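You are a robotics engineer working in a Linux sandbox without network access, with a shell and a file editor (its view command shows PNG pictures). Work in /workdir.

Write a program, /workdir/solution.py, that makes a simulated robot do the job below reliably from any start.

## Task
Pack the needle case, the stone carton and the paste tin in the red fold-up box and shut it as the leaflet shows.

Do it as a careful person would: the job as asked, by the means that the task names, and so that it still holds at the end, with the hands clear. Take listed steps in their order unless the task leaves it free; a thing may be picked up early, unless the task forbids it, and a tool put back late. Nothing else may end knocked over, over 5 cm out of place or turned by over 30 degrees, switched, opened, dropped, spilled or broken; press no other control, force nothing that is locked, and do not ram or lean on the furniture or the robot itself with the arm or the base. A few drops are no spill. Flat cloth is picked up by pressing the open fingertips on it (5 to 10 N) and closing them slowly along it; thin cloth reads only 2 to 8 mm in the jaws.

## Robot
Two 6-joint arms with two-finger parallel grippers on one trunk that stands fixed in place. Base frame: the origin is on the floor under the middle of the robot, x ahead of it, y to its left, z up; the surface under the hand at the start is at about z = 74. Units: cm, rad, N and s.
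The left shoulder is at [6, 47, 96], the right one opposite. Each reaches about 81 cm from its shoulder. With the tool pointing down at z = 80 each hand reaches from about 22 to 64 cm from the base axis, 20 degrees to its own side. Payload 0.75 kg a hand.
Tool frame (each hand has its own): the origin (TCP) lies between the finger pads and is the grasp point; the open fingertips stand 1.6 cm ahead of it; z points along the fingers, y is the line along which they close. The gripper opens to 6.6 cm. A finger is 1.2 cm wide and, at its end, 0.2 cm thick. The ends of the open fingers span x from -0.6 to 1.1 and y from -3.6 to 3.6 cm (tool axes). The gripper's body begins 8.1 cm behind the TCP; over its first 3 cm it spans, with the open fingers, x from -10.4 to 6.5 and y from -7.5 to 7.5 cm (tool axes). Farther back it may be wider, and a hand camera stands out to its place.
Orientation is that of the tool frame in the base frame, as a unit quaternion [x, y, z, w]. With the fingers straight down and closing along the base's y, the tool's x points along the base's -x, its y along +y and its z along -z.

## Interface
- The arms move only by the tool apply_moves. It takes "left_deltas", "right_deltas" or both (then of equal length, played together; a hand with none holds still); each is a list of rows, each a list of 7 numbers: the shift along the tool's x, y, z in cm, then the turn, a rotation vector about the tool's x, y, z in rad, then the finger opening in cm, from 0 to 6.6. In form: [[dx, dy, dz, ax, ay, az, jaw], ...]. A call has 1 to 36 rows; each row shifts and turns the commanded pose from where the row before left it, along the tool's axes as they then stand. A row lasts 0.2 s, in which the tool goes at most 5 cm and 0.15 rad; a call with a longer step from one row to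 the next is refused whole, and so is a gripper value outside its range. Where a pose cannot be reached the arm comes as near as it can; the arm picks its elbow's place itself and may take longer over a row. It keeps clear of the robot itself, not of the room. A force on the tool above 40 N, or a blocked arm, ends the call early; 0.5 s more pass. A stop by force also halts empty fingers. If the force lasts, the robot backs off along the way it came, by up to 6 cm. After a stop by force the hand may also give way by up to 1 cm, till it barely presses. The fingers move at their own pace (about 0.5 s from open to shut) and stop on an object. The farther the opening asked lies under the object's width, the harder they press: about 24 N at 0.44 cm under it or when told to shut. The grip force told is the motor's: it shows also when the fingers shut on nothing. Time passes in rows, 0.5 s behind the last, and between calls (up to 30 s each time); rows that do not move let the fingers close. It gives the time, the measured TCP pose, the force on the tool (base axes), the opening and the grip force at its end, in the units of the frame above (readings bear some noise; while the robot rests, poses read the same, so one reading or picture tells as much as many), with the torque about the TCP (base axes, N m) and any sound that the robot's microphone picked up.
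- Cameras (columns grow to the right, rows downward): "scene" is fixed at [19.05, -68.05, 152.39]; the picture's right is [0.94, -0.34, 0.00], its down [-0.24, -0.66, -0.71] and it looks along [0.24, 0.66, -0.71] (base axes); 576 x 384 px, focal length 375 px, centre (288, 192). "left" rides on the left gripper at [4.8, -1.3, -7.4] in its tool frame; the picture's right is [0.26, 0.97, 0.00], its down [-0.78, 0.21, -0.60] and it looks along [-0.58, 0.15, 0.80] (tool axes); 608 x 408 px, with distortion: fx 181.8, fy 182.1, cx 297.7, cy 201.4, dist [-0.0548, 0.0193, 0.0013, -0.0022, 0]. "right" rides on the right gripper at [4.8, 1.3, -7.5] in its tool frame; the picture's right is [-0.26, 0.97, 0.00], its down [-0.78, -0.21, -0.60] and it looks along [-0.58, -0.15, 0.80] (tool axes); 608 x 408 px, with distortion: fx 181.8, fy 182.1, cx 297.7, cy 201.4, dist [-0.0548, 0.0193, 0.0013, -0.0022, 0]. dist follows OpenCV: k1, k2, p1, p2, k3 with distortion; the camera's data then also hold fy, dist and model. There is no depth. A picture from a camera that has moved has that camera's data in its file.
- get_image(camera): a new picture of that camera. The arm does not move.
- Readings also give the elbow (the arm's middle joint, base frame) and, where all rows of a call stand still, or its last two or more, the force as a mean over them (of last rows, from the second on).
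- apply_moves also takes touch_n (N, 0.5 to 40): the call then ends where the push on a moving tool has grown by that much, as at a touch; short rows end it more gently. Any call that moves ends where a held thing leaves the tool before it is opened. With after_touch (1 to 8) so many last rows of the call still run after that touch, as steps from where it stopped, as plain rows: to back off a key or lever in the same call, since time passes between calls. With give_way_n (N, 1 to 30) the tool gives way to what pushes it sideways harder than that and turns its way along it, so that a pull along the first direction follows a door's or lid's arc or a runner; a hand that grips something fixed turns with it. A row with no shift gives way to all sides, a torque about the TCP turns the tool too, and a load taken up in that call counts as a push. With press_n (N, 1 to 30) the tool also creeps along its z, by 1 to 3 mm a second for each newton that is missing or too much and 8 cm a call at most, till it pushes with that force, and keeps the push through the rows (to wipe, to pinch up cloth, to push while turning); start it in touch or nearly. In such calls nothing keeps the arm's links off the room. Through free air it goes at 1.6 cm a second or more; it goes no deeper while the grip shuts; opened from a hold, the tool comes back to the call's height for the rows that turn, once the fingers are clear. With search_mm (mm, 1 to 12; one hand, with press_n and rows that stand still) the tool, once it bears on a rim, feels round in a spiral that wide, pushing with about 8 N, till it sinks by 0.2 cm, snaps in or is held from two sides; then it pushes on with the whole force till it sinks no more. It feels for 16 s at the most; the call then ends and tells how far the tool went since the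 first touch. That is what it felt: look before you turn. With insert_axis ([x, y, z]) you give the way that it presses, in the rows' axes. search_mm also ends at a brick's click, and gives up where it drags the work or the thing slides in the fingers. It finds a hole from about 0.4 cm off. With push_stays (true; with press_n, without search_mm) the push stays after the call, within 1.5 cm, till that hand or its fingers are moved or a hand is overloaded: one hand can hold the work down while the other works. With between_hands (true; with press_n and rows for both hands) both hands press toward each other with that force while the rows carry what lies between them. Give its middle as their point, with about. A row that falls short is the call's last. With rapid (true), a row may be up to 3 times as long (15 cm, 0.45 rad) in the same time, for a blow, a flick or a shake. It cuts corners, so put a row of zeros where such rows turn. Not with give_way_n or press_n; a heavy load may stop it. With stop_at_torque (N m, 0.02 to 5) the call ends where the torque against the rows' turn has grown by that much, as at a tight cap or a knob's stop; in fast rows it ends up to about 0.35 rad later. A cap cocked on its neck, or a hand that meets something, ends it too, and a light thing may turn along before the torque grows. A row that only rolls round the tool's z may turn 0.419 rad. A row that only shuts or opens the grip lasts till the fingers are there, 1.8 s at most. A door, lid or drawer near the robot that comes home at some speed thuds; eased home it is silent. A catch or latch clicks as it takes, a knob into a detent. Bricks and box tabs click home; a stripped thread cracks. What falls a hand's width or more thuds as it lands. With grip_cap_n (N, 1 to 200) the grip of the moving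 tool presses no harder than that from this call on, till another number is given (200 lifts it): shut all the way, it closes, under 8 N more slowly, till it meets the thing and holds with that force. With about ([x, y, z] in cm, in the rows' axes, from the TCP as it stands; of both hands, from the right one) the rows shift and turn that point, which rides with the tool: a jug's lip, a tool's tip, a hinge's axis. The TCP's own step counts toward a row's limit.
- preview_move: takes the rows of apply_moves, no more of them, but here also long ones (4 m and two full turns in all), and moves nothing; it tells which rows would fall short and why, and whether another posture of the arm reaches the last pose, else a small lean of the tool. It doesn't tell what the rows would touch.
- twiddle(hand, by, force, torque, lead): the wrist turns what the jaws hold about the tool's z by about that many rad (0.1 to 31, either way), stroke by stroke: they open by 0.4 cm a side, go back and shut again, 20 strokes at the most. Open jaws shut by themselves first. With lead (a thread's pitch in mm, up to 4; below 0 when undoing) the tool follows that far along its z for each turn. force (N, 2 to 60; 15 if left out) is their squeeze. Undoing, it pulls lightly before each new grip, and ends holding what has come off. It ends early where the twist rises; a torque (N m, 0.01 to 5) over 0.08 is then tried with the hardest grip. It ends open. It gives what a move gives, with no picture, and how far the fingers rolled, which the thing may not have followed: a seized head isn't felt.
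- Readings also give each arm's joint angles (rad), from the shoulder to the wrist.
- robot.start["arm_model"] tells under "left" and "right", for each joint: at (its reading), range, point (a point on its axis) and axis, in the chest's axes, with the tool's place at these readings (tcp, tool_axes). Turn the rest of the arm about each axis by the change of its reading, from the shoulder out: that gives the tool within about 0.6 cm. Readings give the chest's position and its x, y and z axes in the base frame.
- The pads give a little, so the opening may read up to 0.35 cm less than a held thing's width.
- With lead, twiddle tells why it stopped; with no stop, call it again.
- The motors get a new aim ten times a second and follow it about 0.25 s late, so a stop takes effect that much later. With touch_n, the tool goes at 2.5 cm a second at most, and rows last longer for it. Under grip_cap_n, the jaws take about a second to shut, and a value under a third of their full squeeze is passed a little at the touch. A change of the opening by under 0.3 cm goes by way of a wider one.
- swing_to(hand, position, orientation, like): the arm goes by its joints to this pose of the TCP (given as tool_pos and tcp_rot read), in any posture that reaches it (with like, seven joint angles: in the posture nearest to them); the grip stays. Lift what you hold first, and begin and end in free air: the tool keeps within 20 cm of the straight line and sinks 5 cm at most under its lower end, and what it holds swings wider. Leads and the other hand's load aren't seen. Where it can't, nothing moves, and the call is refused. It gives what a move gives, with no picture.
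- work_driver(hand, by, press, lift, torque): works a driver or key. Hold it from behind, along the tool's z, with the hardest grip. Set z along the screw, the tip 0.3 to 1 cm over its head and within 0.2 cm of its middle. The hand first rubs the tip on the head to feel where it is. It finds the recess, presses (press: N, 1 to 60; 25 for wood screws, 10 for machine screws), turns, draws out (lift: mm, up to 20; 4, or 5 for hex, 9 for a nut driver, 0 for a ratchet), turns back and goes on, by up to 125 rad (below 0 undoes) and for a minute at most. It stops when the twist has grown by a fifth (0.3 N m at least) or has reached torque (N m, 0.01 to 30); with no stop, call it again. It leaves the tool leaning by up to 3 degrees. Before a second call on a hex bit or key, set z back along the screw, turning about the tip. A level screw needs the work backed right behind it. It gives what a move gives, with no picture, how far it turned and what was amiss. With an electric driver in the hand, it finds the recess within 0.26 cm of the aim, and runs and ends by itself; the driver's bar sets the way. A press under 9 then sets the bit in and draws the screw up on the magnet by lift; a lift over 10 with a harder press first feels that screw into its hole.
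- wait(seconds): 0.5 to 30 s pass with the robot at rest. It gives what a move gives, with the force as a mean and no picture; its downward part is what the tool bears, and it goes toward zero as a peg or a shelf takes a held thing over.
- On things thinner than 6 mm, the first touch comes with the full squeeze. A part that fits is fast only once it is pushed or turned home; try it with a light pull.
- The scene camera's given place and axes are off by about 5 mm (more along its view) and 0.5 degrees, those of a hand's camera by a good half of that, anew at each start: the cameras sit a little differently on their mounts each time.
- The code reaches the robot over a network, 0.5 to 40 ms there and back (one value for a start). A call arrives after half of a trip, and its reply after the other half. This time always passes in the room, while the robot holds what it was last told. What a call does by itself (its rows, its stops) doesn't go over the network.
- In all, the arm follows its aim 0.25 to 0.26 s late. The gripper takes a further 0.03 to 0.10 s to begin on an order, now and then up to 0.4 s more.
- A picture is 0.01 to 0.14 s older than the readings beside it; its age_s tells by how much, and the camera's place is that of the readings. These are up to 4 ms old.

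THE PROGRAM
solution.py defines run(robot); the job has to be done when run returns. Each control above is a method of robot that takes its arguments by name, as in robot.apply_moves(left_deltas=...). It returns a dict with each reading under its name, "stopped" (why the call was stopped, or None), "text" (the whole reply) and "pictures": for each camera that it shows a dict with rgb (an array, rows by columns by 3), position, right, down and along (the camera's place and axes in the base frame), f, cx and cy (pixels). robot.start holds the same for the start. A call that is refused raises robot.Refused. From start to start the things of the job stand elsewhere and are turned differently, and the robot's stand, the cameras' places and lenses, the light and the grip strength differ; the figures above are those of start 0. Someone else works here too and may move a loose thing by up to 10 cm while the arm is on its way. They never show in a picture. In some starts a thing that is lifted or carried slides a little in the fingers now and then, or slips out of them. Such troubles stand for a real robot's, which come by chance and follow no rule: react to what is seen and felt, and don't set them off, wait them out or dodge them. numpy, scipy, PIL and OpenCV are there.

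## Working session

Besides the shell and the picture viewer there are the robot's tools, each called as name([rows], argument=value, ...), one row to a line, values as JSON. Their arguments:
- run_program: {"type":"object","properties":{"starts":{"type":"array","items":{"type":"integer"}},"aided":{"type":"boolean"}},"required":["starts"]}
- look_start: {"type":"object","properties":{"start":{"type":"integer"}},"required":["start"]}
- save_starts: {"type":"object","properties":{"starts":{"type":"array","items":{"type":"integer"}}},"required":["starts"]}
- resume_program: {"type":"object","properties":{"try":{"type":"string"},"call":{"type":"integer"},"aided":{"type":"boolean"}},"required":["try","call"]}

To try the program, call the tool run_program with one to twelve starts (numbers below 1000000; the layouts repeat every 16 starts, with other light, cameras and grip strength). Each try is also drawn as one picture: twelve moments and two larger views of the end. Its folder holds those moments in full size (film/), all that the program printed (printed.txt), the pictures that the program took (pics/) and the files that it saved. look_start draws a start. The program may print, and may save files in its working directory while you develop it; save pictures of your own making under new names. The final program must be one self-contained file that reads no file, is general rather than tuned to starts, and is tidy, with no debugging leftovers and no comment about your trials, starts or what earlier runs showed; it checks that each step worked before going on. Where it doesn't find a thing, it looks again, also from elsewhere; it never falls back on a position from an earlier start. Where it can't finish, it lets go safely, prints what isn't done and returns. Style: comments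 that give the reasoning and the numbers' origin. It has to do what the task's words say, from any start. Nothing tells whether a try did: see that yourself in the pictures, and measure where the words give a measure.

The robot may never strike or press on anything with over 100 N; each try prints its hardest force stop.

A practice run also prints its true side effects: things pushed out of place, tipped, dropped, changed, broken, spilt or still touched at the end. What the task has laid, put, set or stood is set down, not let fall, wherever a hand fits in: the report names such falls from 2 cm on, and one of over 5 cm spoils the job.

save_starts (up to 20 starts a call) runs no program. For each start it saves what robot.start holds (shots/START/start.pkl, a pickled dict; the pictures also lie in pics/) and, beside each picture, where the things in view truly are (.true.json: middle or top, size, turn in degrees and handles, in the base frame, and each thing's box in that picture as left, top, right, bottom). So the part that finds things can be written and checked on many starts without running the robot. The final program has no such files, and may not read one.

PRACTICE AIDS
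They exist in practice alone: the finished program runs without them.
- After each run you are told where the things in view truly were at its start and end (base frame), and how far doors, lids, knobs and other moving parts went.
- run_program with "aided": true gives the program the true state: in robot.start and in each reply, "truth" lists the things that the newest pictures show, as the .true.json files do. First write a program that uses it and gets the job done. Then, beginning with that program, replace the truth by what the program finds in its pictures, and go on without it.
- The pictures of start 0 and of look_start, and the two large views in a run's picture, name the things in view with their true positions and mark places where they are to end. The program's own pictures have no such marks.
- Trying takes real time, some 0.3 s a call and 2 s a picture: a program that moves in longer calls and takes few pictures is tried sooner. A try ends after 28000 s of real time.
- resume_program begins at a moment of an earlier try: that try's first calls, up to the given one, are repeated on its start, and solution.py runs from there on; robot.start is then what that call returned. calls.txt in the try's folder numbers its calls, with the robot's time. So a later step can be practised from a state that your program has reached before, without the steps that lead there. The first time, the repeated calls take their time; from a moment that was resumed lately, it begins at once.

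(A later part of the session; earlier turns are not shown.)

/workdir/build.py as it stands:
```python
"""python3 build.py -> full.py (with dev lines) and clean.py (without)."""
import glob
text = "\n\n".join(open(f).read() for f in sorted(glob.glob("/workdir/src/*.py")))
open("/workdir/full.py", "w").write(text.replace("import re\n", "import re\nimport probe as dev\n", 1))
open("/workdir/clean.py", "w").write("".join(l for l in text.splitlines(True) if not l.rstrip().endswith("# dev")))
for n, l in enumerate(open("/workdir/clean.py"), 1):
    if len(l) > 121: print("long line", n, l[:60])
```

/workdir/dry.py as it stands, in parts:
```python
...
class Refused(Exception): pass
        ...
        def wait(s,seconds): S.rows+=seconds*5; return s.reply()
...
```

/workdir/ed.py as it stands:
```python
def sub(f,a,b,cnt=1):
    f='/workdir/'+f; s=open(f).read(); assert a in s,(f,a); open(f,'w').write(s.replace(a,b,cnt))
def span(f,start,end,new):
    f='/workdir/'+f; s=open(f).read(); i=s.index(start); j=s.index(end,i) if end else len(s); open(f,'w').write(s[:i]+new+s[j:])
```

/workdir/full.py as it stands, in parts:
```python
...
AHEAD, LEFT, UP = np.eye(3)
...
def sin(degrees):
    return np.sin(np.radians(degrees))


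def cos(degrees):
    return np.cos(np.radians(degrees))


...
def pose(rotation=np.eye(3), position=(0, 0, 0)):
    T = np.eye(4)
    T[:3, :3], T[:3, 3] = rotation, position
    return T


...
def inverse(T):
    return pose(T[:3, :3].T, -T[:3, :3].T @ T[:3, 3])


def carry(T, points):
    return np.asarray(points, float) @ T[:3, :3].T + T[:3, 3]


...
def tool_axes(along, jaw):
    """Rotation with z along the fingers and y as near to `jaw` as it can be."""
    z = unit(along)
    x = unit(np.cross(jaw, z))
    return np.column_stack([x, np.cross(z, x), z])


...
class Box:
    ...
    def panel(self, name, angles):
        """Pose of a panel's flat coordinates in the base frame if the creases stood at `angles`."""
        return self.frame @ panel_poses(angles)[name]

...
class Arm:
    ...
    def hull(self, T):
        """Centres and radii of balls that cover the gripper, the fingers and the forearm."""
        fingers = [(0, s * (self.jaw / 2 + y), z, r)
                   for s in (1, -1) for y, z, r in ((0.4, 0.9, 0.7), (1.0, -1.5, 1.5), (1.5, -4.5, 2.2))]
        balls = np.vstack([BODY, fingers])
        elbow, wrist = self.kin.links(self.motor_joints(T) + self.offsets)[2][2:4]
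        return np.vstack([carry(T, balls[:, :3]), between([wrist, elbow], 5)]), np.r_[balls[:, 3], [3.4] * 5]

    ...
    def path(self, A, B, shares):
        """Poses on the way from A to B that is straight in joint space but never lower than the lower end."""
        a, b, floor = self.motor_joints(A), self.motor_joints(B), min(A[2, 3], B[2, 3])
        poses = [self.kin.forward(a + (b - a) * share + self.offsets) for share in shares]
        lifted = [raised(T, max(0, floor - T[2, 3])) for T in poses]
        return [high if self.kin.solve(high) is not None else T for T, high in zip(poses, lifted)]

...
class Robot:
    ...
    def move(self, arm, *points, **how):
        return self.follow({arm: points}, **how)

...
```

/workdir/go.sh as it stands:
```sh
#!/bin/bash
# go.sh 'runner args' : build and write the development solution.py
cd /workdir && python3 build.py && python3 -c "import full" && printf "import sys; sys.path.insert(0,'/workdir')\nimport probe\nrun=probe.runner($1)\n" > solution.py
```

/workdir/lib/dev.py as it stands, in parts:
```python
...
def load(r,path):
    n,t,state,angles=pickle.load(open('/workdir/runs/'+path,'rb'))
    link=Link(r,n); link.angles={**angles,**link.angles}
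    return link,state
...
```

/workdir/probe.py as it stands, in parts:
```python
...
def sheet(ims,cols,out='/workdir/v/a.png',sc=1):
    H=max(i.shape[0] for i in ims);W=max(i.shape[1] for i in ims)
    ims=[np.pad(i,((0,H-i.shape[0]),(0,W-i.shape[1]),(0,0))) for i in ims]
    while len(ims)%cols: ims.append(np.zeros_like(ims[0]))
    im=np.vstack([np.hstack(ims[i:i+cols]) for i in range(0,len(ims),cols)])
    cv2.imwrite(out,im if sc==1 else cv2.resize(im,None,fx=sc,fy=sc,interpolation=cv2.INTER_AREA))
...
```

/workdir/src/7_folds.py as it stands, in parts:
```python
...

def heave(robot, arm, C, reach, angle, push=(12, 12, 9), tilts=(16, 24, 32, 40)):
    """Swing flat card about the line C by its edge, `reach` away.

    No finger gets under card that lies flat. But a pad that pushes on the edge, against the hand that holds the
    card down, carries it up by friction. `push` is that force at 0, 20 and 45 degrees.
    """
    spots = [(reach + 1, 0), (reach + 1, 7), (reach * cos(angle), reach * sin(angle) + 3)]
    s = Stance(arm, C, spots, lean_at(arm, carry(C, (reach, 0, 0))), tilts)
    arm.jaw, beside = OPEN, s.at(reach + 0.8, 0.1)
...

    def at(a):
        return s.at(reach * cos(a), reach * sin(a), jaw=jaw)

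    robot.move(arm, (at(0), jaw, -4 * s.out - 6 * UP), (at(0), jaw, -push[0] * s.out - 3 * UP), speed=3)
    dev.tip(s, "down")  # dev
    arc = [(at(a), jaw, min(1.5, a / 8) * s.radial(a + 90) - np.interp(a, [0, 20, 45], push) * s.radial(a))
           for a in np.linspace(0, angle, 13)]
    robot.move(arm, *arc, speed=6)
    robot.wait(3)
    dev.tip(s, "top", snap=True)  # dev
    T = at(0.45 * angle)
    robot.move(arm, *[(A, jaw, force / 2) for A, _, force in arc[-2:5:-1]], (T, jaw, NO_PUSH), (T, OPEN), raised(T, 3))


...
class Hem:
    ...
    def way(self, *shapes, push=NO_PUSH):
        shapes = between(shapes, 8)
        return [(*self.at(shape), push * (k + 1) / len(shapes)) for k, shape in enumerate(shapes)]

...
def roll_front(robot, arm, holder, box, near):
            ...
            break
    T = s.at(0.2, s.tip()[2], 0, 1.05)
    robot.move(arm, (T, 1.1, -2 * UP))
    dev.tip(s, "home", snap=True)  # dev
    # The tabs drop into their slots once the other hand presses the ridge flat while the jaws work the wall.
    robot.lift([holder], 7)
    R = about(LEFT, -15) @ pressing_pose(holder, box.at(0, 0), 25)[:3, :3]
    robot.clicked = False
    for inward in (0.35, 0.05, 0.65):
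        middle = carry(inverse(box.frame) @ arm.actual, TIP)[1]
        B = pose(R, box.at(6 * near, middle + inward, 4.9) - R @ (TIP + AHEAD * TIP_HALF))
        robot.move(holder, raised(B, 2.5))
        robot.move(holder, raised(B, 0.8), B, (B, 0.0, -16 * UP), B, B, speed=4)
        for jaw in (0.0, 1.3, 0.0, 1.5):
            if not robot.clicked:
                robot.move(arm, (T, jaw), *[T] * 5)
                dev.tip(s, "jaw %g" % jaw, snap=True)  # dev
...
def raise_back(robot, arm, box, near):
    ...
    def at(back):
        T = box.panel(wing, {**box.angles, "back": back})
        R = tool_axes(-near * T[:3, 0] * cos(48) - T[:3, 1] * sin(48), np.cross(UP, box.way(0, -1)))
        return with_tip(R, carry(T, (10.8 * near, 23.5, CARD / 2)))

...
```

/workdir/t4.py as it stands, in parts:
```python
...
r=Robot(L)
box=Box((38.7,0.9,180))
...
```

```bash
cd /workdir && python3 - <<'E'
from ed import *
sub('src/7_folds.py','push=(12, 12, 9)','push=(12, 15, 14)')
sub('src/7_folds.py','''    robot.move(arm, *arc, speed=6)
    robot.wait(3)''','''    robot.move(arm, *arc, speed=7)
    robot.wait(2)''')
sub('src/7_folds.py','for inward in (0.35, 0.05, 0.65):','for inward in (0.05, -0.2, 0.35):')
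sub('src/7_folds.py','''        T = box.panel(wing, {**box.angles, "back": back})
        R = tool_axes(-near * T[:3, 0] * cos(48) - T[:3, 1] * sin(48), np.cross(UP, box.way(0, -1)))''','''        # The hand pivots a little on the card as it goes, or the wrist would come to its end.
        T, slant = box.panel(wing, {**box.angles, "back": back}), np.interp(back, [30, 82], [48, 62])
        R = tool_axes(-near * T[:3, 0] * cos(slant) - T[:3, 1] * sin(slant), np.cross(UP, box.way(0, -1)))''')
E
python3 build.py; export OMP_NUM_THREADS=1 OPENBLAS_NUM_THREADS=1; (python3 dry.py "[3,4,6,10,13,14]" "[1,2]" > d1.txt 2>&1 &) ; python3 dry.py "[3,4,6,10,13,14]" "[3,4]" > d2.txt 2>&1; sleep 3; grep -v leaflet d1.txt d2.txt; ./go.sh ""
```

```text
d1.txt:joint 6 l back_and_flap/back/raise_back 1 [(1.4, 13)]
d1.txt:platform r sides/fold_pair/tip/heave 2 [(0.5, 14), (0.6, 14)]
d1.txt:[768, 781, 793, 793, 785, 785, 777, 780, 788, 775, 858, 872]
d2.txt:arm-arm lock_front/roll/inspect/travel 1 [(0.2, 10)]
d2.txt:platform r sides/fold_pair/fold/sweep 1 [(0.7, 14)]
d2.txt:platform r sides/fold_pair/tip/heave 2 [(0.5, 14), (0.7, 14)]
d2.txt:[769, 766, 794, 790, 790, 785, 778, 778, 760, 760, 858, 861]
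```

run_program(starts=[25,17], aided=true)

```text
start 25: the program ran to its end; ended at 1074 s after 484 calls; force stops 0; side effects: none; picture: runs/060_start25/film.png
truly, at the start (base frame, cm): needle case middle [55.4, 38.8, 74.9], turned 116.0 degrees; red fold-up box inside top [44.0, 9.5, 74.3], turned -180.0 degrees; stone carton middle [51.8, -41.3, 75.0], turned 166.0 degrees; paste tin middle [37.2, 41.7, 75.0], turned -68.0 degrees; red fold-up box middle [44.0, 9.6, 74.1], turned -180.0 degrees; red fold-up box inner wall middle [44.0, 26.1, 74.1], turned to 0.0 degrees (shut 90.0, open 0.0); red fold-up box wall top middle [44.0, 23.5, 74.1], turned to -0.0 degrees (shut 90.0, open 0.0); red fold-up box front wall middle [44.0, 20.7, 74.1], turned to -0.0 degrees (shut 90.0, open 0.0); red fold-up box left front ear middle [55.5, 20.9, 74.1], turned to -0.0 degrees (shut 90.0, open 0.0); red fold-up box right back ear middle [32.5, -1.4, 74.1], turned to 0.0 degrees (shut 90.0, open 0.0); red fold-up box right lid wing middle [33.5, -12.3, 74.1], turned to 0.0 degrees (shut 90.0, open 0.0); red fold-up box right front ear middle [32.4, 20.9, 74.1], turned to -0.0 degrees (shut 90.0, open 0.0); red fold-up box right side middle [32.4, 9.6, 74.1], turned to 0.0 degrees (shut 90.0, open 0.0); red fold-up box lid middle [44.0, -12.0, 74.1], turned to 0.0 degrees (shut 90.0, open 0.0); red fold-up box back wall middle [44.0, -1.4, 74.1], turned to -0.0 degrees (shut 90.0, open 0.0); red fold-up box left side middle [55.6, 9.7, 74.1], turned to 0.0 degrees (shut 90.0, open 0.0)
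truly, at the end (base frame, cm): red fold-up box wall top middle [38.9, 12.9, 79.0], turned to 87.1 degrees (shut 90.0, open 0.0); red fold-up box front wall middle [38.9, 13.2, 76.6], turned to 89.4 degrees (shut 90.0, open 0.0); red fold-up box inner wall middle [38.9, 12.5, 76.6], turned to 92.0 degrees (shut 90.0, open 0.0); red fold-up box lid flap middle [38.9, 12.0, 76.4], turned to 85.5 degrees (shut 90.0, open 0.0); red fold-up box lid middle [38.7, 3.8, 78.7], turned to 94.3 degrees (shut 90.0, open 0.0); red fold-up box right side middle [29.6, 4.6, 76.6], turned to 89.6 degrees (shut 90.0, open 0.0); red fold-up box right lid wing middle [30.0, 4.2, 76.8], turned to 90.1 degrees (shut 90.0, open 0.0); red fold-up box back wall middle [38.6, -4.3, 76.6], turned to 87.7 degrees (shut 90.0, open 0.0); red fold-up box left side middle [47.9, 4.4, 76.6], turned to 89.6 degrees (shut 90.0, open 0.0)
truly, parts that move: red fold-up box inner wall turns from 90 (shut) to 0 (open) degrees: 0 at the start, 0 to 122.8 on the way, 92 at the end; red fold-up box wall top turns from 90 (shut) to 0 (open) degrees: -0 at the start, -0 to 89.5 on the way, 87.1 at the end; red fold-up box front wall turns from 90 (shut) to 0 (open) degrees: -0 at the start, -0.1 to 90.6 on the way, 89.4 at the end; red fold-up box left front ear turns from 90 (shut) to 0 (open) degrees: -0 at the start, -31.3 to 132.1 on the way, 89.6 at the end; red fold-up box right back ear turns from 90 (shut) to 0 (open) degrees: 0 at the start, -68.9 to 155.3 on the way, 89.7 at the end; red fold-up box right lid wing turns from 90 (shut) to 0 (open) degrees: 0 at the start, -0.1 to 154.3 on the way, 90.1 at the end; red fold-up box right front ear turns from 90 (shut) to 0 (open) degrees: -0 at the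 start, -69 to 131.5 on the way, 89.6 at the end; red fold-up box right side turns from 90 (shut) to 0 (open) degrees: 0 at the start, 0 to 157.9 on the way, 89.6 at the end
ok

start 17: the program ran to its end; ended at 248 s after 134 calls; force stops 0; side effects: none; picture: runs/060_start17/film.png
truly, at the start (base frame, cm): needle case middle [48.2, 27.7, 74.9], turned 79.0 degrees; red fold-up box inside top [28.0, 4.1, 74.3], turned 174.0 degrees; stone carton middle [31.1, -41.3, 75.0], turned 70.0 degrees; paste tin middle [29.6, 30.1, 75.0], turned -50.0 degrees; red fold-up box middle [28.0, 4.3, 74.1], turned 174.0 degrees; red fold-up box left front ear middle [40.7, 14.2, 74.1], turned to -0.0 degrees (shut 90.0, open 0.0); red fold-up box inner wall middle [29.8, 20.7, 74.1], turned to 0.0 degrees (shut 90.0, open 0.0); red fold-up box wall top middle [29.5, 18.0, 74.1], turned to -0.0 degrees (shut 90.0, open 0.0); red fold-up box front wall middle [29.2, 15.3, 74.1], turned to -0.0 degrees (shut 90.0, open 0.0); red fold-up box left side middle [39.5, 3.0, 74.1], turned to 0.0 degrees (shut 90.0, open 0.0); red fold-up box right front ear middle [17.7, 16.7, 74.1], turned to -0.0 degrees (shut 90.0, open 0.0); red fold-up box back wall middle [26.8, -6.8, 74.1], turned to -0.0 degrees (shut 90.0, open 0.0); red fold-up box left back ear middle [38.3, -7.9, 74.1], turned to 0.0 degrees (shut 90.0, open 0.0); red fold-up box lid middle [25.7, -17.2, 74.1], turned to 0.0 degrees (shut 90.0, open 0.0); red fold-up box right back ear middle [15.3, -5.5, 74.1], turned to 0.0 degrees (shut 90.0, open 0.0); red fold-up box right side middle [16.5, 5.5, 74.1], turned to 0.0 degrees (shut 90.0, open 0.0)
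truly, at the end (base frame, cm): needle case middle [48.6, 37.6, 74.9], turned 90.0 degrees; red fold-up box inside top [39.5, 7.0, 74.3], turned -180.0 degrees; stone carton middle [31.1, -41.3, 75.0], turned 70.0 degrees; paste tin middle [28.9, 39.3, 75.0], turned -137.0 degrees; red fold-up box middle [39.5, 7.2, 74.2], turned -180.0 degrees; red fold-up box right side middle [28.0, 7.2, 74.1], turned to 0.0 degrees (shut 90.0, open 0.0); red fold-up box left side middle [51.1, 7.2, 74.1], turned to -0.0 degrees (shut 90.0, open 0.0); red fold-up box right back ear middle [28.0, -3.8, 74.2], turned to 0.2 degrees (shut 90.0, open 0.0); red fold-up box right front ear middle [28.0, 18.4, 74.2], turned to 0.1 degrees (shut 90.0, open 0.0); red fold-up box left front ear middle [51.1, 18.5, 74.2], turned to 0.1 degrees (shut 90.0, open 0.0); red fold-up box left back ear middle [51.1, -3.8, 74.2], turned to 0.1 degrees (shut 90.0, open 0.0); red fold-up box back wall middle [39.6, -3.9, 74.2], turned to -0.0 degrees (shut 90.0, open 0.0); red fold-up box front wall middle [39.5, 18.3, 74.2], turned to 0.0 degrees (shut 90.0, open 0.0); leaflet middle [70.4, 7.7, 87.3], turned -84.0 degrees; red fold-up box wall top middle [39.5, 21.0, 74.2], turned to -0.0 degrees (shut 90.0, open 0.0); red fold-up box inner wall middle [39.5, 23.7, 74.2], turned to -0.0 degrees (shut 90.0, open 0.0)
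truly, parts that move: red fold-up box left front ear turns from 90 (shut) to 0 (open) degrees: -0 at the start, -0 to 0.1 on the way, 0.1 at the end; red fold-up box inner wall turns from 90 (shut) to 0 (open) degrees: 0 at the start, 0 to 0 on the way, -0 at the end; red fold-up box wall top turns from 90 (shut) to 0 (open) degrees: -0 at the start, -0 to -0 on the way, -0 at the end; red fold-up box front wall turns from 90 (shut) to 0 (open) degrees: -0 at the start, -0 to 0.1 on the way, 0 at the end; red fold-up box left side turns from 90 (shut) to 0 (open) degrees: 0 at the start, -0.1 to 0.2 on the way, -0 at the end; red fold-up box right front ear turns from 90 (shut) to 0 (open) degrees: -0 at the start, -0 to 0.1 on the way, 0.1 at the end; red fold-up box back wall turns from 90 (shut) to 0 (open) degrees: -0 at the start, -0 to -0 on the way, -0 at the end; red fold-up box left back ear turns from 90 (shut) to 0 (open) degrees: 0 at the start, 0 to 0.2 on the way, 0.1 at the end
Traceback (most recent call last):
  File "/workdir/probe.py", line 105, in run
    stage(); save(k+1)
    ~~~~~^^
  File "/workdir/full.py", line 1772, in sides
    self.fold_pair("side", self.fore, self.SIDES_Y, 0, SIDE_X, SIDE, 158, 8)
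    ~~~~~~~~~~~~~~^^^^^^^^^^^^^^^^^^^^^^^^^^^^^^^^^^^^^^^^^^^^^^^^^^^^^^^^^^
  File "/workdir/full.py", line 1769, in fold_pair
    self.until(lambda: box.angles[name] > least, action, s, name)
    ~~~~~~~~~~^^^^^^^^^^^^^^^^^^^^^^^^^^^^^^^^^^^^^^^^^^^^^^^^^^^
  File "/workdir/full.py", line 1653, in until
    raise Stuck("four attempts did not do it")
full.Stuck: four attempts did not do it
```

```bash
cd /workdir && cat > sl.sh <<'E'
#!/bin/bash
# short log: sl.sh RUN
grep -v "^   camera\|ITEM\|   held (\|^    \. \(above\|low\|edge\|down\|jaw\|up\|over\|squeeze\|home\)\|CHECKPOINT\|^ \[\|^  \[\|snap" /workdir/runs/$1/log.txt | sed 's/; the commanded pose.*//; s/votes //; s/  */ /g' | cut -c1-${2:-150}
E
chmod +x sl.sh; grep -v camera runs/060_start17/log.txt | cut -c1-220 | head -70; ./sl.sh 060_start25 130
```

```text
STAGE 0 find the box and the things #0 t=0 real 0
   blank [ 31.    2.5 176. ] 0.7476348
   calibration [ 29.11   4.05 173.18] [[-0.58  0.34 -0.1   2.51 -3.67 -0.01 -0.06  0.07 -0.35 -0.22  0.25  0.14]
 [-1.07 -0.01  0.08  1.29 -1.64 -1.34  0.24  0.33  0.18 -0.18  0.09  0.02]] 0.585635995806278
   blank [ 31.    2.5 176. ] 0.7480258
   foot 61.0
  ITEM #33 needle [49.2 27.4 78.1] 0.21 err 1.0 -0.3 -1 z 0.9 tilt 0
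  ITEM #33 stone  [ 31.8 -41.5  69.6] 0.06 err 0.7 -0.2 -0 z 1.0 tilt 0
  ITEM #33 paste  [30.7 30.  22.7] 0.08 err 1.1 -0.1 0 z 1.0 tilt 0
CHECKPOINT 1 call 33
STAGE 1 make room #33 t=67 real 86
  ITEM #35 needle [49.3 27.3 77.9] 0.16 err 1.1 -0.4 -1 z 0.9 tilt 0
  ITEM #37 needle [49.3 27.3 78.3] 0.18 err 1.1 -0.4 -1 z 0.9 tilt 0
   held (array([49.82, 37.15, 90.51]), (12.5, 3.4, 1.9), np.float64(0.21451358324883457)) [ 50.  37. 270.] 0.11072629292510783
  ITEM #43 needle [49.8 37.2 88.6] 0.14 err 1.2 -0.4 -1 z 0.9 tilt 0
  ITEM #45 paste  [30.8 29.8 -2. ] 0.09 err 1.2 -0.3 0 z 1.0 tilt 0
  ITEM #47 paste  [30.7 29.8  6.2] 0.13 err 1.1 -0.3 0 z 1.0 tilt 0
   held (array([30.19, 38.96,  1.14]), (5.4, 5.4, 2.0), np.float64(0.14439235209617785)) [ 30.  39. 180.] 0.05504585524462868
  ITEM #54 paste  [30.2 39.1 -0.5] 0.07 err 1.3 -0.2 0 z 1.0 tilt 0
CHECKPOINT 2 call 54
STAGE 2 fold up the sides #54 t=96 real 122
  LOOK #61 t=112 votes 249/92 at [ 40.6   6.8 176.7] err 0.9 -0.4 -0 | 
  LOOK #68 t=122 votes 223/81 at [ 41.    7.1 180. ] err 1.1 -0.4 -1 | 
   travel [-2.5  1.5] 1.4
    . above [23.87  0.28  1.28] w 6.59 F [ 2. -2.  1.] tilt 24
    . low [24.09  0.13  0.08] w 6.59 F [-12.   8.   3.] tilt 24
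    . edge [22.92  0.    0.25] w 4.08 F [-9.  6.  2.] tilt 24
    . down [22.33  0.13  0.08] w 4.16 F [-1.  5.  6.] tilt 24
    . top [14.12 -0.15 14.65] w 4.08 F [10. -7. -1.] tilt 24
  LOOK #83 t=152 votes 264/86 at [ 41.2   7.3 179.9] err 1.1 -0.2 -1 | 
NOT DONE tip (1, 'side+')
    . above [23.75  0.39  0.99] w 6.59 F [-2.  2.  2.] tilt 24
    . low [24.1   0.07  0.08] w 6.59 F [-11.   8.   3.] tilt 24
    . edge [23.    0.01  0.24] w 4.0 F [-8.  5.  2.] tilt 24
    . down [21.93 -0.24  0.12] w 4.02 F [5. 1. 4.] tilt 24
    . top [14.1  -0.18 14.66] w 4.0 F [10. -7. -1.] tilt 24
  LOOK #98 t=180 votes 265/86 at [ 41.2   7.4 179.8] err 1.1 -0.1 -0 | 
NOT DONE tip (1, 'side+')
    . above [23.85  0.26  1.26] w 6.59 F [ 3. -2.  3.] tilt 24
    . low [24.    0.07 -0.02] w 6.59 F [-11.   8.   3.] tilt 24
    . edge [22.97 -0.02  0.17] w 4.19 F [-11.   7.   3.] tilt 24
    . down [22.18  0.01  0.07] w 4.24 F [-1.  5.  5.] tilt 24
    . top [13.97 -0.09 14.64] w 4.19 F [ 8. -6. -1.] tilt 24
  LOOK #113 t=206 votes 263/84 at [ 41.4   7.3 179.6] err 1.1 -0.2 -0 | 
NOT DONE tip (1, 'side+')
   travel [0.4 1.6] 1.3
  LOOK #119 t=219 votes 241/72 at [ 40.5   6.9 179.4] err 1.1 -0.4 -1 | 
   travel [-1.8  1.6] 1.3
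    . above [23.76  0.28  1.13] w 6.59 F [ 3. -2.  3.] tilt 24
    . low [24.07  0.14  0.01] w 6.59 F [-11.   7.   4.] tilt 24
    . edge [22.93  0.03  0.15] w 4.1 F [-9.  6.  3.] tilt 24
    . down [22.58  0.04  0.01] w 4.19 F [15. -4.  6.] tilt 24
    . top [13.99 -0.13 14.52] w 4.1 F [10. -7. -0.] tilt 24
  LOOK #134 t=248 votes 264/87 at [ 40.6   7.1 179.4] err 1.1 -0.1 -1 | 
NOT DONE tip (1, 'side+')
Traceback (most recent call last):
  File "/workdir/probe.py", line 105, in run
    stage(); save(k+1)
    ~~~~~^^
  File "/workdir/full.py", line 1772, in sides
    self.fold_pair("side", self.fore, self.SIDES_Y, 0, SIDE_X, SIDE, 158, 8)
    ~~~~~~~~~~~~~~^^^^^^^^^^^^^^^^^^^^^^^^^^^^^^^^^^^^^^^^^^^^^^^^^^^^^^^^^^
  File "/workdir/full.py", line 1769, in fold_pair
    self.until(lambda: box.angles[name] > least, action, s, name)
    ~~~~~~~~~~^^^^^^^^^^^^^^^^^^^^^^^^^^^^^^^^^^^^^^^^^^^^^^^^^^^
  File "/workdir/full.py", line 1653, in until
    raise Stuck("four attempts did not do it")
full.Stuck: four attempts did not do it

END #134 t=248 real 282
STAGE 0 find the box and the things #0 t=0 real 0
 blank [ 44. 9. 180.] 0.74226743
 calibration [ 44.18 10.02 180.45] [[-0.09 0.02 -0.26 -0.75 0.78 1.93 0.14 -0.08 0.61 -0.4 -0.07 0.13]
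 blank [ 44. 9. 180.] 0.7518417
 foot 68.0
STAGE 1 make room #33 t=68 real 85
STAGE 2 fold up the sides #33 t=68 real 85
 LOOK #42 t=83 213/86 at [ 41.2 7.4 180. ] err 0.2 0.3 -0 | 
 travel [-3.9 -0.2] -0.5
 [43 t=86] ['stopped in row 11 (right hand): the arm was blocked (hand on the other arm)
Trying again: a hand met something on its way
 LOOK #52 t=99 558/140 at [ 41.1 7.3 180.1] err 0.1 0.2 0 | 
NOT DONE tip (1, 'side+')
 . top [14.07 0.08 14.36] w 3.87 F [10. -7. -1.] tilt 24
 LOOK #69 t=130 274/92 at [ 41.1 8. 181.5] err 0.1 0.4 1 | s+ 5(6)
NOT DONE tip (1, 'side+')
 . top [14.52 0.54 14.52] w 4.8 F [11. -5. -1.] tilt 24
 LOOK #83 t=157 272/86 at [ 41.3 8.3 181.3] err 0.1 0.3 0 | s+ 9(10)
 . top [15.23 0.86 14.86] w 4.96 F [11. 10. -0.] tilt 24
 LOOK #98 t=184 256/94 at [ 41.4 8.7 178.9] err 0.1 0.3 -0 | s+ 16(17) s- 12(14)
 travel [0.5 1.6] 1.3
 LOOK #106 t=198 250/138 at [ 40.9 7.1 179.2] err 0.2 0.3 0 | 
 travel [-4.9 -2.4 0.7] 0.4
 LOOK #117 t=231 199/75 at [ 40.7 7.2 180.4] err 0.1 0.3 0 | fe- 0(-14) s- 91(87) be- 0(-14)
 LOOK #128 t=262 138/59 at [ 40.6 7.3 180.2] err 0.2 0.2 0 | fe- 0(-14) be+ 0(-37) fe+ 0(-37) s+ 92(93) be- 0(-14)
STAGE 3 fold in the ears #128 t=262 real 279
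 travel [0.7 1.6] 1.3
 LOOK #137 t=277 116/42 at [ 39.2 1.6 179.2] err 0.4 0.3 0 | fe- 0(-14?) be+ 0(-37) fe+ 0(-37) be- 0(-14)
 LOOK #139 t=280 241/36 at [ 39.1 1.6 179.5] err 0.3 0.3 0 | be+ 0(-37) be- 0(-14)
 LOOK #143 t=292 160/37 at [ 39.2 1.6 180. ] err 0.4 0.3 1 | be+ 0(-37) s+ 87(93) be- 0(-14)
 LOOK #149 t=318 142/40 at [ 39.1 1.5 179.8] err 0.4 0.3 1 | be+ 0(-37) fe+ 79(-37?) s+ 87(88) be- 0(-14)
 LOOK #156 t=344 313/36 at [ 39.1 1.5 179.9] err 0.3 0.3 1 | fe- 75(77) be+ 0(-37) fe+ 78(77) s- 82(79) be- 0(-14)
 LOOK #158 t=347 186/12 at [ 39. 1.5 179.7] err 0.2 0.3 1 | 
 LOOK #162 t=360 148/26 at [ 38.8 1.7 180. ] err 0.1 0.4 1 | 
 LOOK #171 t=395 151/14 at [ 39.1 1.8 179.9] err 0.4 0.4 1 | be+ 91(-37?) s+ 88(85)
 LOOK #182 t=431 331/15 at [ 38.8 1.7 179.2] err 0.2 0.3 0 | be+ 93(91) s- 85(83) be- 93(91)
STAGE 4 crease the front wall #182 t=431 real 467
 LOOK #186 t=440 161/7 at [ 38.9 1.6 179.4] err 0.3 0.2 0 | 
 . top [4.24 0.49 2.82] w 4.51 F [19. 4. 5.] tilt 0
 LOOK #198 t=466 176/4 at [ 38.7 1.5 179.7] err 0.1 0.4 1 | inner 0(3)
NOT DONE lift_edge ()
 LOOK #202 t=472 154/7 at [ 38.8 1.4 179.6] err 0.2 0.3 1 | 
 . top [3.34 0.56 3.13] w 4.48 F [13. 3. 4.] tilt 0
 LOOK #216 t=500 139/3 at [ 38.6 1.4 179.4] err 0.2 0.3 0 | inner 8(13) top 12(7)
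 LOOK #224 t=513 172/20 at [ 38.7 8.6 180.1] err 0.3 0.4 0 | inner 8(13?) top 11(7?)
 travel [-5.2 -3.1 0.2] -0.1
 LOOK #228 t=521 124/7 at [ 38.5 8.4 180.3] err 0.2 0.3 0 | inner 8(13) top 11(7)
 LOOK #243 t=566 303/10 at [ 38.6 8.4 180.9] err 0.2 0.3 1 | inner 55(60) top 15(8) front 23(25) s+ 83(82) s- 82(80)
STAGE 5 lock the front wall #243 t=566 real 644
 LOOK #252 t=580 157/29 at [ 39.3 3.9 179.6] err 0.2 0.5 1 | inner 55(60?) top 15(8?)
 LOOK #260 t=592 158/25 at [ 38.6 3.3 179.7] err 0.3 0.5 1 | inner 55(60) top 15(8?)
 travel [-5. -2.7 0.7] 0.4
 LOOK #267 t=607 99/7 at [ 38.4 2.9 179.9] err 0.3 0.1 1 | inner 54(60) top 15(8) s+ 86(86) s- 87(86)
 [273 t=625] ['stopped in row 9 (left hand): the held thing left the tool
 [282 t=646] ['heard: click, click']
 LOOK #290 t=658 331/3 at [ 38.8 3.5 178.8] err 0.2 0.3 1 | inner 95(90) top 85(90) front 89(89) fe- 90(90) fe+ 90(90) s+ 90(89)
STAGE 6 fold the lid's wings #290 t=658 real 726
 LOOK #299 t=672 152/15 at [ 39.8 8.7 179.6] err 0.3 0.5 1 | inner 95(90) top 85(90)
 travel [-4. -1.5 0.2] -0.1
 . top [12.89 -0.15 13.77] w 3.81 F [ 8. 5. -1.] tilt 16
 LOOK #315 t=703 310/5 at [ 40.4 8.3 178.4] err 0.3 0.3 0 | inner 95(90?) top 84(90) w+ 4(5)
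NOT DONE tip (1, 'wing+')
 travel [-0.4 1.6] 1.3
 LOOK #324 t=719 153/16 at [ 40. 8.8 178.8] err 0.2 0.4 -0 | inner 95(90) top 84(89)
 travel [-5.1 -2.5 -0.6] -0.9
 . top [13.61 -0.48 14.26] w 3.65 F [10. 4. 1.] tilt 16
 LOOK #340 t=750 342/5 at [ 40.8 8.3 177.6] err 0.3 0.3 1 | inner 95(90?) top 84(89) w+ 8(10)
 travel [-0.4 1.6] 1.3
 LOOK #347 t=764 154/18 at [ 40. 8.9 178.6] err 0.2 0.5 1 | inner 95(90) top 84(89)
 . top [13.5 -1.11 13.34] w 4.93 F [ 9. -10. 0.] tilt 32
 LOOK #363 t=793 252/4 at [ 39.7 8.6 180. ] err 0.2 0.2 0 | inner 95(90?) top 84(89) w+ 17(16) w- 9(10)
 LOOK #374 t=824 301/9 at [ 39.9 8.6 179.1] err 0.3 0.2 0 | inner 95(90) top 83(89) w- 100(98)
 LOOK #385 t=855 175/11 at [ 39.8 8.7 179.2] err 0.3 0.3 0 | inner 95(90) top 83(89) w+ 94(92)
STAGE 7 pack the things #385 t=855 real 873
 travel [0.5 1.6] 1.3
 LOOK #394 t=870 136/21 at [ 39. 3.6 179.7] err 0.2 0.3 1 | inner 95(90) top 83(89) w+ 96(92)
 [420 t=921] ['stopped in row 12 (left hand): the held thing left the tool
Trying again: the paste tin is not in the jaws
 LOOK #429 t=932 386/13 at [ 39. 3.7 179.5] err 0.1 0.2 1 | inner 95(90) top 62(89) fe- 84(90?) be+ 94(90) fe+ 85(90) be- 95(90)
NOT DONE put (<full.Item object at 0x7f52278be5d0>,)
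STAGE 8 raise the back wall and fold the flap #441 t=964 real 963
 LOOK #444 t=967 405/13 at [ 39. 3.7 179.5] err 0.1 0.2 1 | inner 95(90) top 63(89) fe- 84(90?) fe+ 85(90) be- 95(90?)
 wing 0.19
 LOOK #453 t=990 428/10 at [ 39.1 3.8 179.7] err 0.2 0.3 1 | top 63(89) fe- 84(90?) fe+ 85(90) back 21(22) be- 95(90)
 flap 0.19
 LOOK #462 t=1017 449/14 at [ 39. 3.8 179.4] err 0.2 0.3 0 | top 63(89) fe- 83(90?) fe+ 84(90?) back 23(25) flap 61(66) be- 95(90)
STAGE 9 shut the lid #463 t=1022 real 1026
 . shut [-3.11 -0.13 5.09] w 0.0 F [-1. -1. 3.] tilt 0
 LOOK #481 t=1066 496/5 at [ 39.1 4.8 179.5] err 0.3 0.3 1 | top 63(87) fe- 84(90?) fe+ 84(90?) lid 88(94) back 89(88) s- 93(90) f
END #484 t=1074 real 1088
```

```bash
cd /workdir && python3 - <<'E'
import pickle, numpy as np, full as F
from full import *
np.set_printoptions(precision=2,suppress=True,linewidth=200)
L=pickle.load(open('runs/060_start25/log.pkl','rb'))
J=pickle.load(open('runs/060_start25/ck_2.pkl','rb'))[2]
for n,t,name,d in L:
    if n in (40,43):
        H={}
        for a in J.robot.arms:
            T=d[a.name][1]; a.jaw=d[a.name][2]; H[a.name]=a.hull(T); print(n,a.name,T[:3,3],'z',T[:3,2],'x',T[:3,0],'goal',d[a.name][0][:3,3])
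        (P,r),(Q,s)=H.values(); D=np.linalg.norm(P[:,None]-Q,axis=2)-r[:,None]-s
        for k in np.argsort(D.ravel())[:4]:
            i,j=np.unravel_index(k,D.shape); print('   ',i,j,D[i,j].round(2),P[i],Q[j])
st=pickle.load(open('shots/1/start.pkl','rb')); print(st['chest position'],st['chest axes']); print(st['arm_model']['left'])
E
```

```text
40 left [40.26  7.1  75.93] z [-0.   -0.14 -0.99] x [-0.02  0.99 -0.14] goal [39.12  5.37 86.18]
40 right [ 40.16 -12.26  76.11] z [-0.01  0.16 -0.99] x [-0.   -0.99 -0.16] goal [ 40.18 -11.58  86.18]
    5 5 1.58 [40.41  0.91 87.73] [40.32 -6.26 88.01]
    7 5 9.15 [40.28  9.09 89.79] [40.32 -6.26 88.01]
    5 7 9.24 [40.41  0.91 87.73] [ 40.36 -14.47  89.94]
    5 2 9.65 [40.41  0.91 87.73] [ 40.3  -13.81  85.79]
43 left [40.01  6.25 86.15] z [ 0.01 -0.17 -0.99] x [-0.01  0.99 -0.17] goal [40.33  9.42 88.73]
43 right [ 40.77 -12.16  86.38] z [ 0.    0.17 -0.99] x [ 0.   -0.99 -0.17] goal [29.77  6.96 85.14]
    5 5 1.07 [40.01  0.35 98.09] [40.76 -6.28 98.33]
    7 5 8.66 [39.87  8.57 99.96] [40.76 -6.28 98.33]
    5 7 8.72 [40.01  0.35 98.09] [ 40.76 -14.51 100.18]
    5 2 9.12 [40.01  0.35 98.09] [ 40.76 -13.8   96.04]
[-0.01, 0.0, 96.0] [[1.0, 0.0, 0.0], [0.0, 1.0, 0.0], [0.0, 0.0, 1.0]]
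{'at': [0.71925, 0.16912, 0.0, 1.41983, 0.00105, 1.56556, 0.71733], 'range': [[-3.05433, 3.05433], [-1.81514, 1.22173], [0.0, 0.0], [0.03491, 3.10669], [-3.05433, 3.05433], [-1.8326, 2.19911], [-3.05433, 3.05433]], 'point': [[6.0, 47.0, -4.81], [6.0, 47.0, 0.0], [6.0, 47.0, 0.0], [14.21, 39.81, 28.57], [29.26, 26.63, 28.21], [36.78, 20.05, 28.03], [36.67, 20.13, 17.56]], 'axis': [[0.0, 0.0, -1.0], [0.6588, 0.7523, 0.0], [0.0, 0.0, 0.0], [0.6588, 0.7523, 0.0], [-0.7522, 0.6587, 0.018], [0.6588, 0.7523, -0.001], [0.0102, -0.0076, 0.9999]], 'slides': [False, False, False, False, False, False, False], 'tcp': [36.58, 20.2, 8.06], 'tool_axes': [[-1.0, 0.0011, 0.0095], [0.0012, 1.0, 0.0076], [-0.0094, 0.0076, -0.9999]]}
```

```bash
cd /workdir && python3 - <<'E'
import cv2, probe
ims=[cv2.imread(f'runs/060_start17/fit_{n:03d}.jpg') for n in (68,119)]
probe.sheet(ims,1)
E
grep camera runs/060_start17/log.txt
```

```text
   camera 166 [-0.71  0.8   1.83 -4.3   0.03 -2.94]
   camera 175 [-0.62  0.28  0.43  0.13  1.94  1.07]
   camera 107 [-0.07  0.27 -0.12 -0.23  0.66  0.06]
   camera 186 [ 0.34  0.27  0.05  0.17 -0.02 -0.66]
   camera 155 [-0.03  0.16 -0.07  0.05 -0.14  0.24]
   camera 101 [-0.04 -0.15 -0.03  0.03  0.08  0.1 ]
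   camera 148 [-1.22  0.85  0.12 -1.53  0.51 -0.68]
   camera 153 [-1.22  0.12  1.31  1.58  0.54 -0.13]
   camera 124 [ 0.07  0.68 -0.19  0.84 -0.38  0.77]
   camera 162 [-0.3   0.78  0.04  0.47  0.34  0.9 ]
   camera 126 [-0.11 -0.04  0.13 -0.14  0.47 -0.03]
   camera 122 [ 0.31  0.19 -0.02  0.3  -0.58 -0.07]
```

View /workdir/v/a.png

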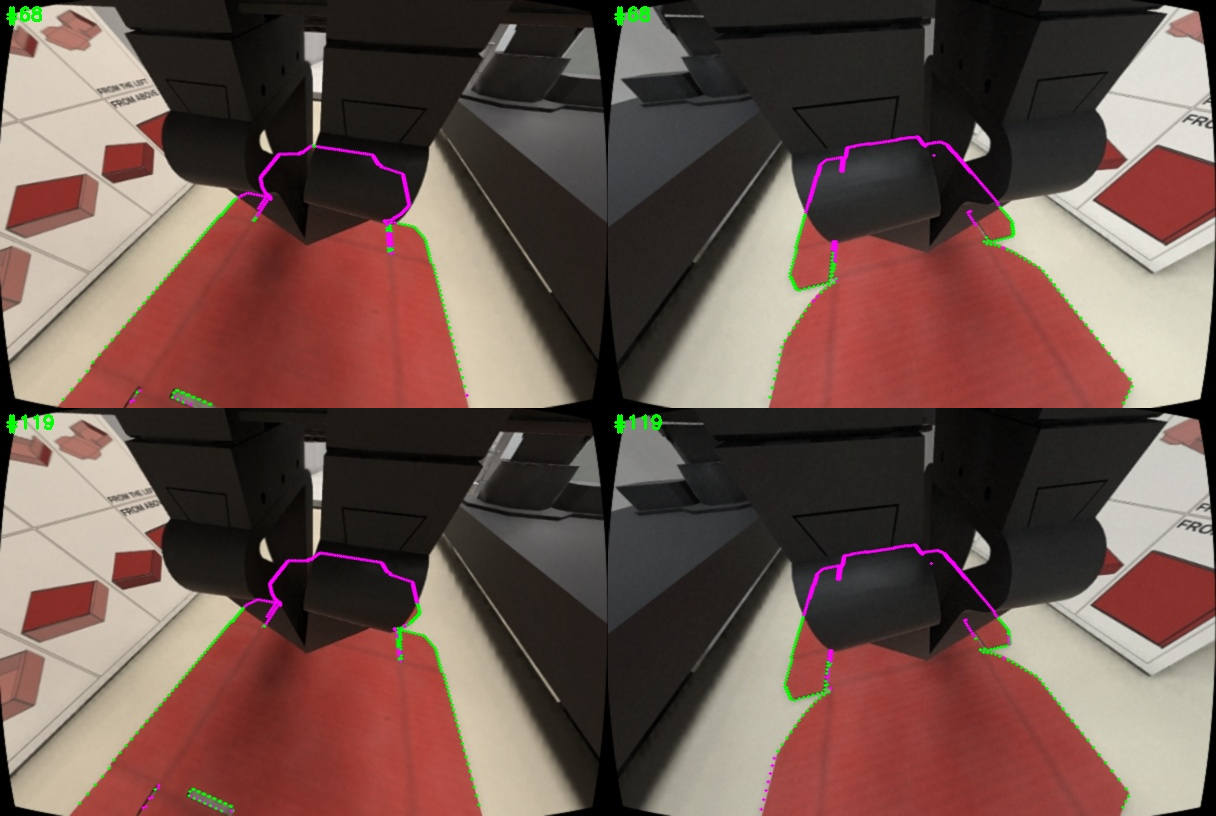

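```bash
cd /workdir && python3 - <<'E'
import pickle, numpy as np, full as F
from full import *
np.set_printoptions(precision=2,suppress=True,linewidth=200)
L=pickle.load(open('runs/060_start25/log.pkl','rb'))
J=pickle.load(open('runs/060_start25/ck_2.pkl','rb'))[2]
for n,t,name,d in L:
    if n in (44,):
        H={}
        for a in J.robot.arms:
            T=d[a.name][1]; a.jaw=d[a.name][2]; H[a.name]=a.hull(T); print(n,a.name,T[:3,3],'z',T[:3,2],'x',T[:3,0],'goal',d[a.name][0][:3,3])
        (P,r),(Q,s)=H.values(); D=np.linalg.norm(P[:,None]-Q,axis=2)-r[:,None]-s
        for k in np.argsort(D.ravel())[:4]:
            i,j=np.unravel_index(k,D.shape); print('   ',i,j,D[i,j].round(2),P[i],Q[j], carry(inverse(d['left'][1]),Q[j]),carry(inverse(d['right'][1]),P[i]))
E
grep "43 t=" runs/060_start25/log.txt; python3 - <<'E'
import cv2,sys; sys.path.insert(0,'/workdir'); import probe
ims=[cv2.resize(cv2.imread('/workdir/runs/059_start21/film/'+f)[60:260,150:500],None,fx=2,fy=2,interpolation=cv2.INTER_CUBIC) for f in ('03_128s.png','08_700s.png')]
ims=[np.clip((i/255.)**0.55*255,0,255).astype('uint8') for i in ims] if (np:=__import__('numpy')) else ims
probe.sheet(ims,2)
E
```

```text
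44 left [42.47 12.37 88.78] z [ 0.02 -0.13 -0.99] x [-0.2   0.97 -0.13] goal [42.43 12.62 90.76]
44 right [39.79 -1.5  86.08] z [ 0.07  0.44 -0.89] x [-0.27 -0.85 -0.45] goal [39.79 -1.5  86.08]
    5 5 0.92 [ 43.81   6.16 100.49] [41.07  0.39 99.2 ] [-12.71  -3.8   -8.84] [-14.04  -0.99  -9.2 ]
    1 5 7.6 [39.75 13.11 98.52] [41.07  0.39 99.2 ] [-12.71  -3.8   -8.84] [-18.01   4.69  -4.66]
    0 5 7.62 [37.2  12.59 98.54] [41.07  0.39 99.2 ] [-12.71  -3.8   -8.84] [-16.91   7.    -5.09]
    7 5 7.94 [ 42.22  14.15 102.66] [41.07  0.39 99.2 ] [-12.71  -3.8   -8.84] [-21.41   2.82  -7.72]
   [43 t=86] ['stopped in row 11 (right hand): the arm was blocked (hand on the other arm); the commanded pose is now the measured one']
  LOOK #143 t=292 votes 160/37 at [ 39.2   1.6 180. ] err 0.4 0.3 1 | be+ 0(-37) s+ 87(93) be- 0(-14)
  LOOK #243 t=566 votes 303/10 at [ 38.6   8.4 180.9] err 0.2 0.3 1 | inner 55(60) top 15(8) front 23(25) s+ 83(82) s- 82(80)
STAGE 5 lock the front wall #243 t=566 real 644
```

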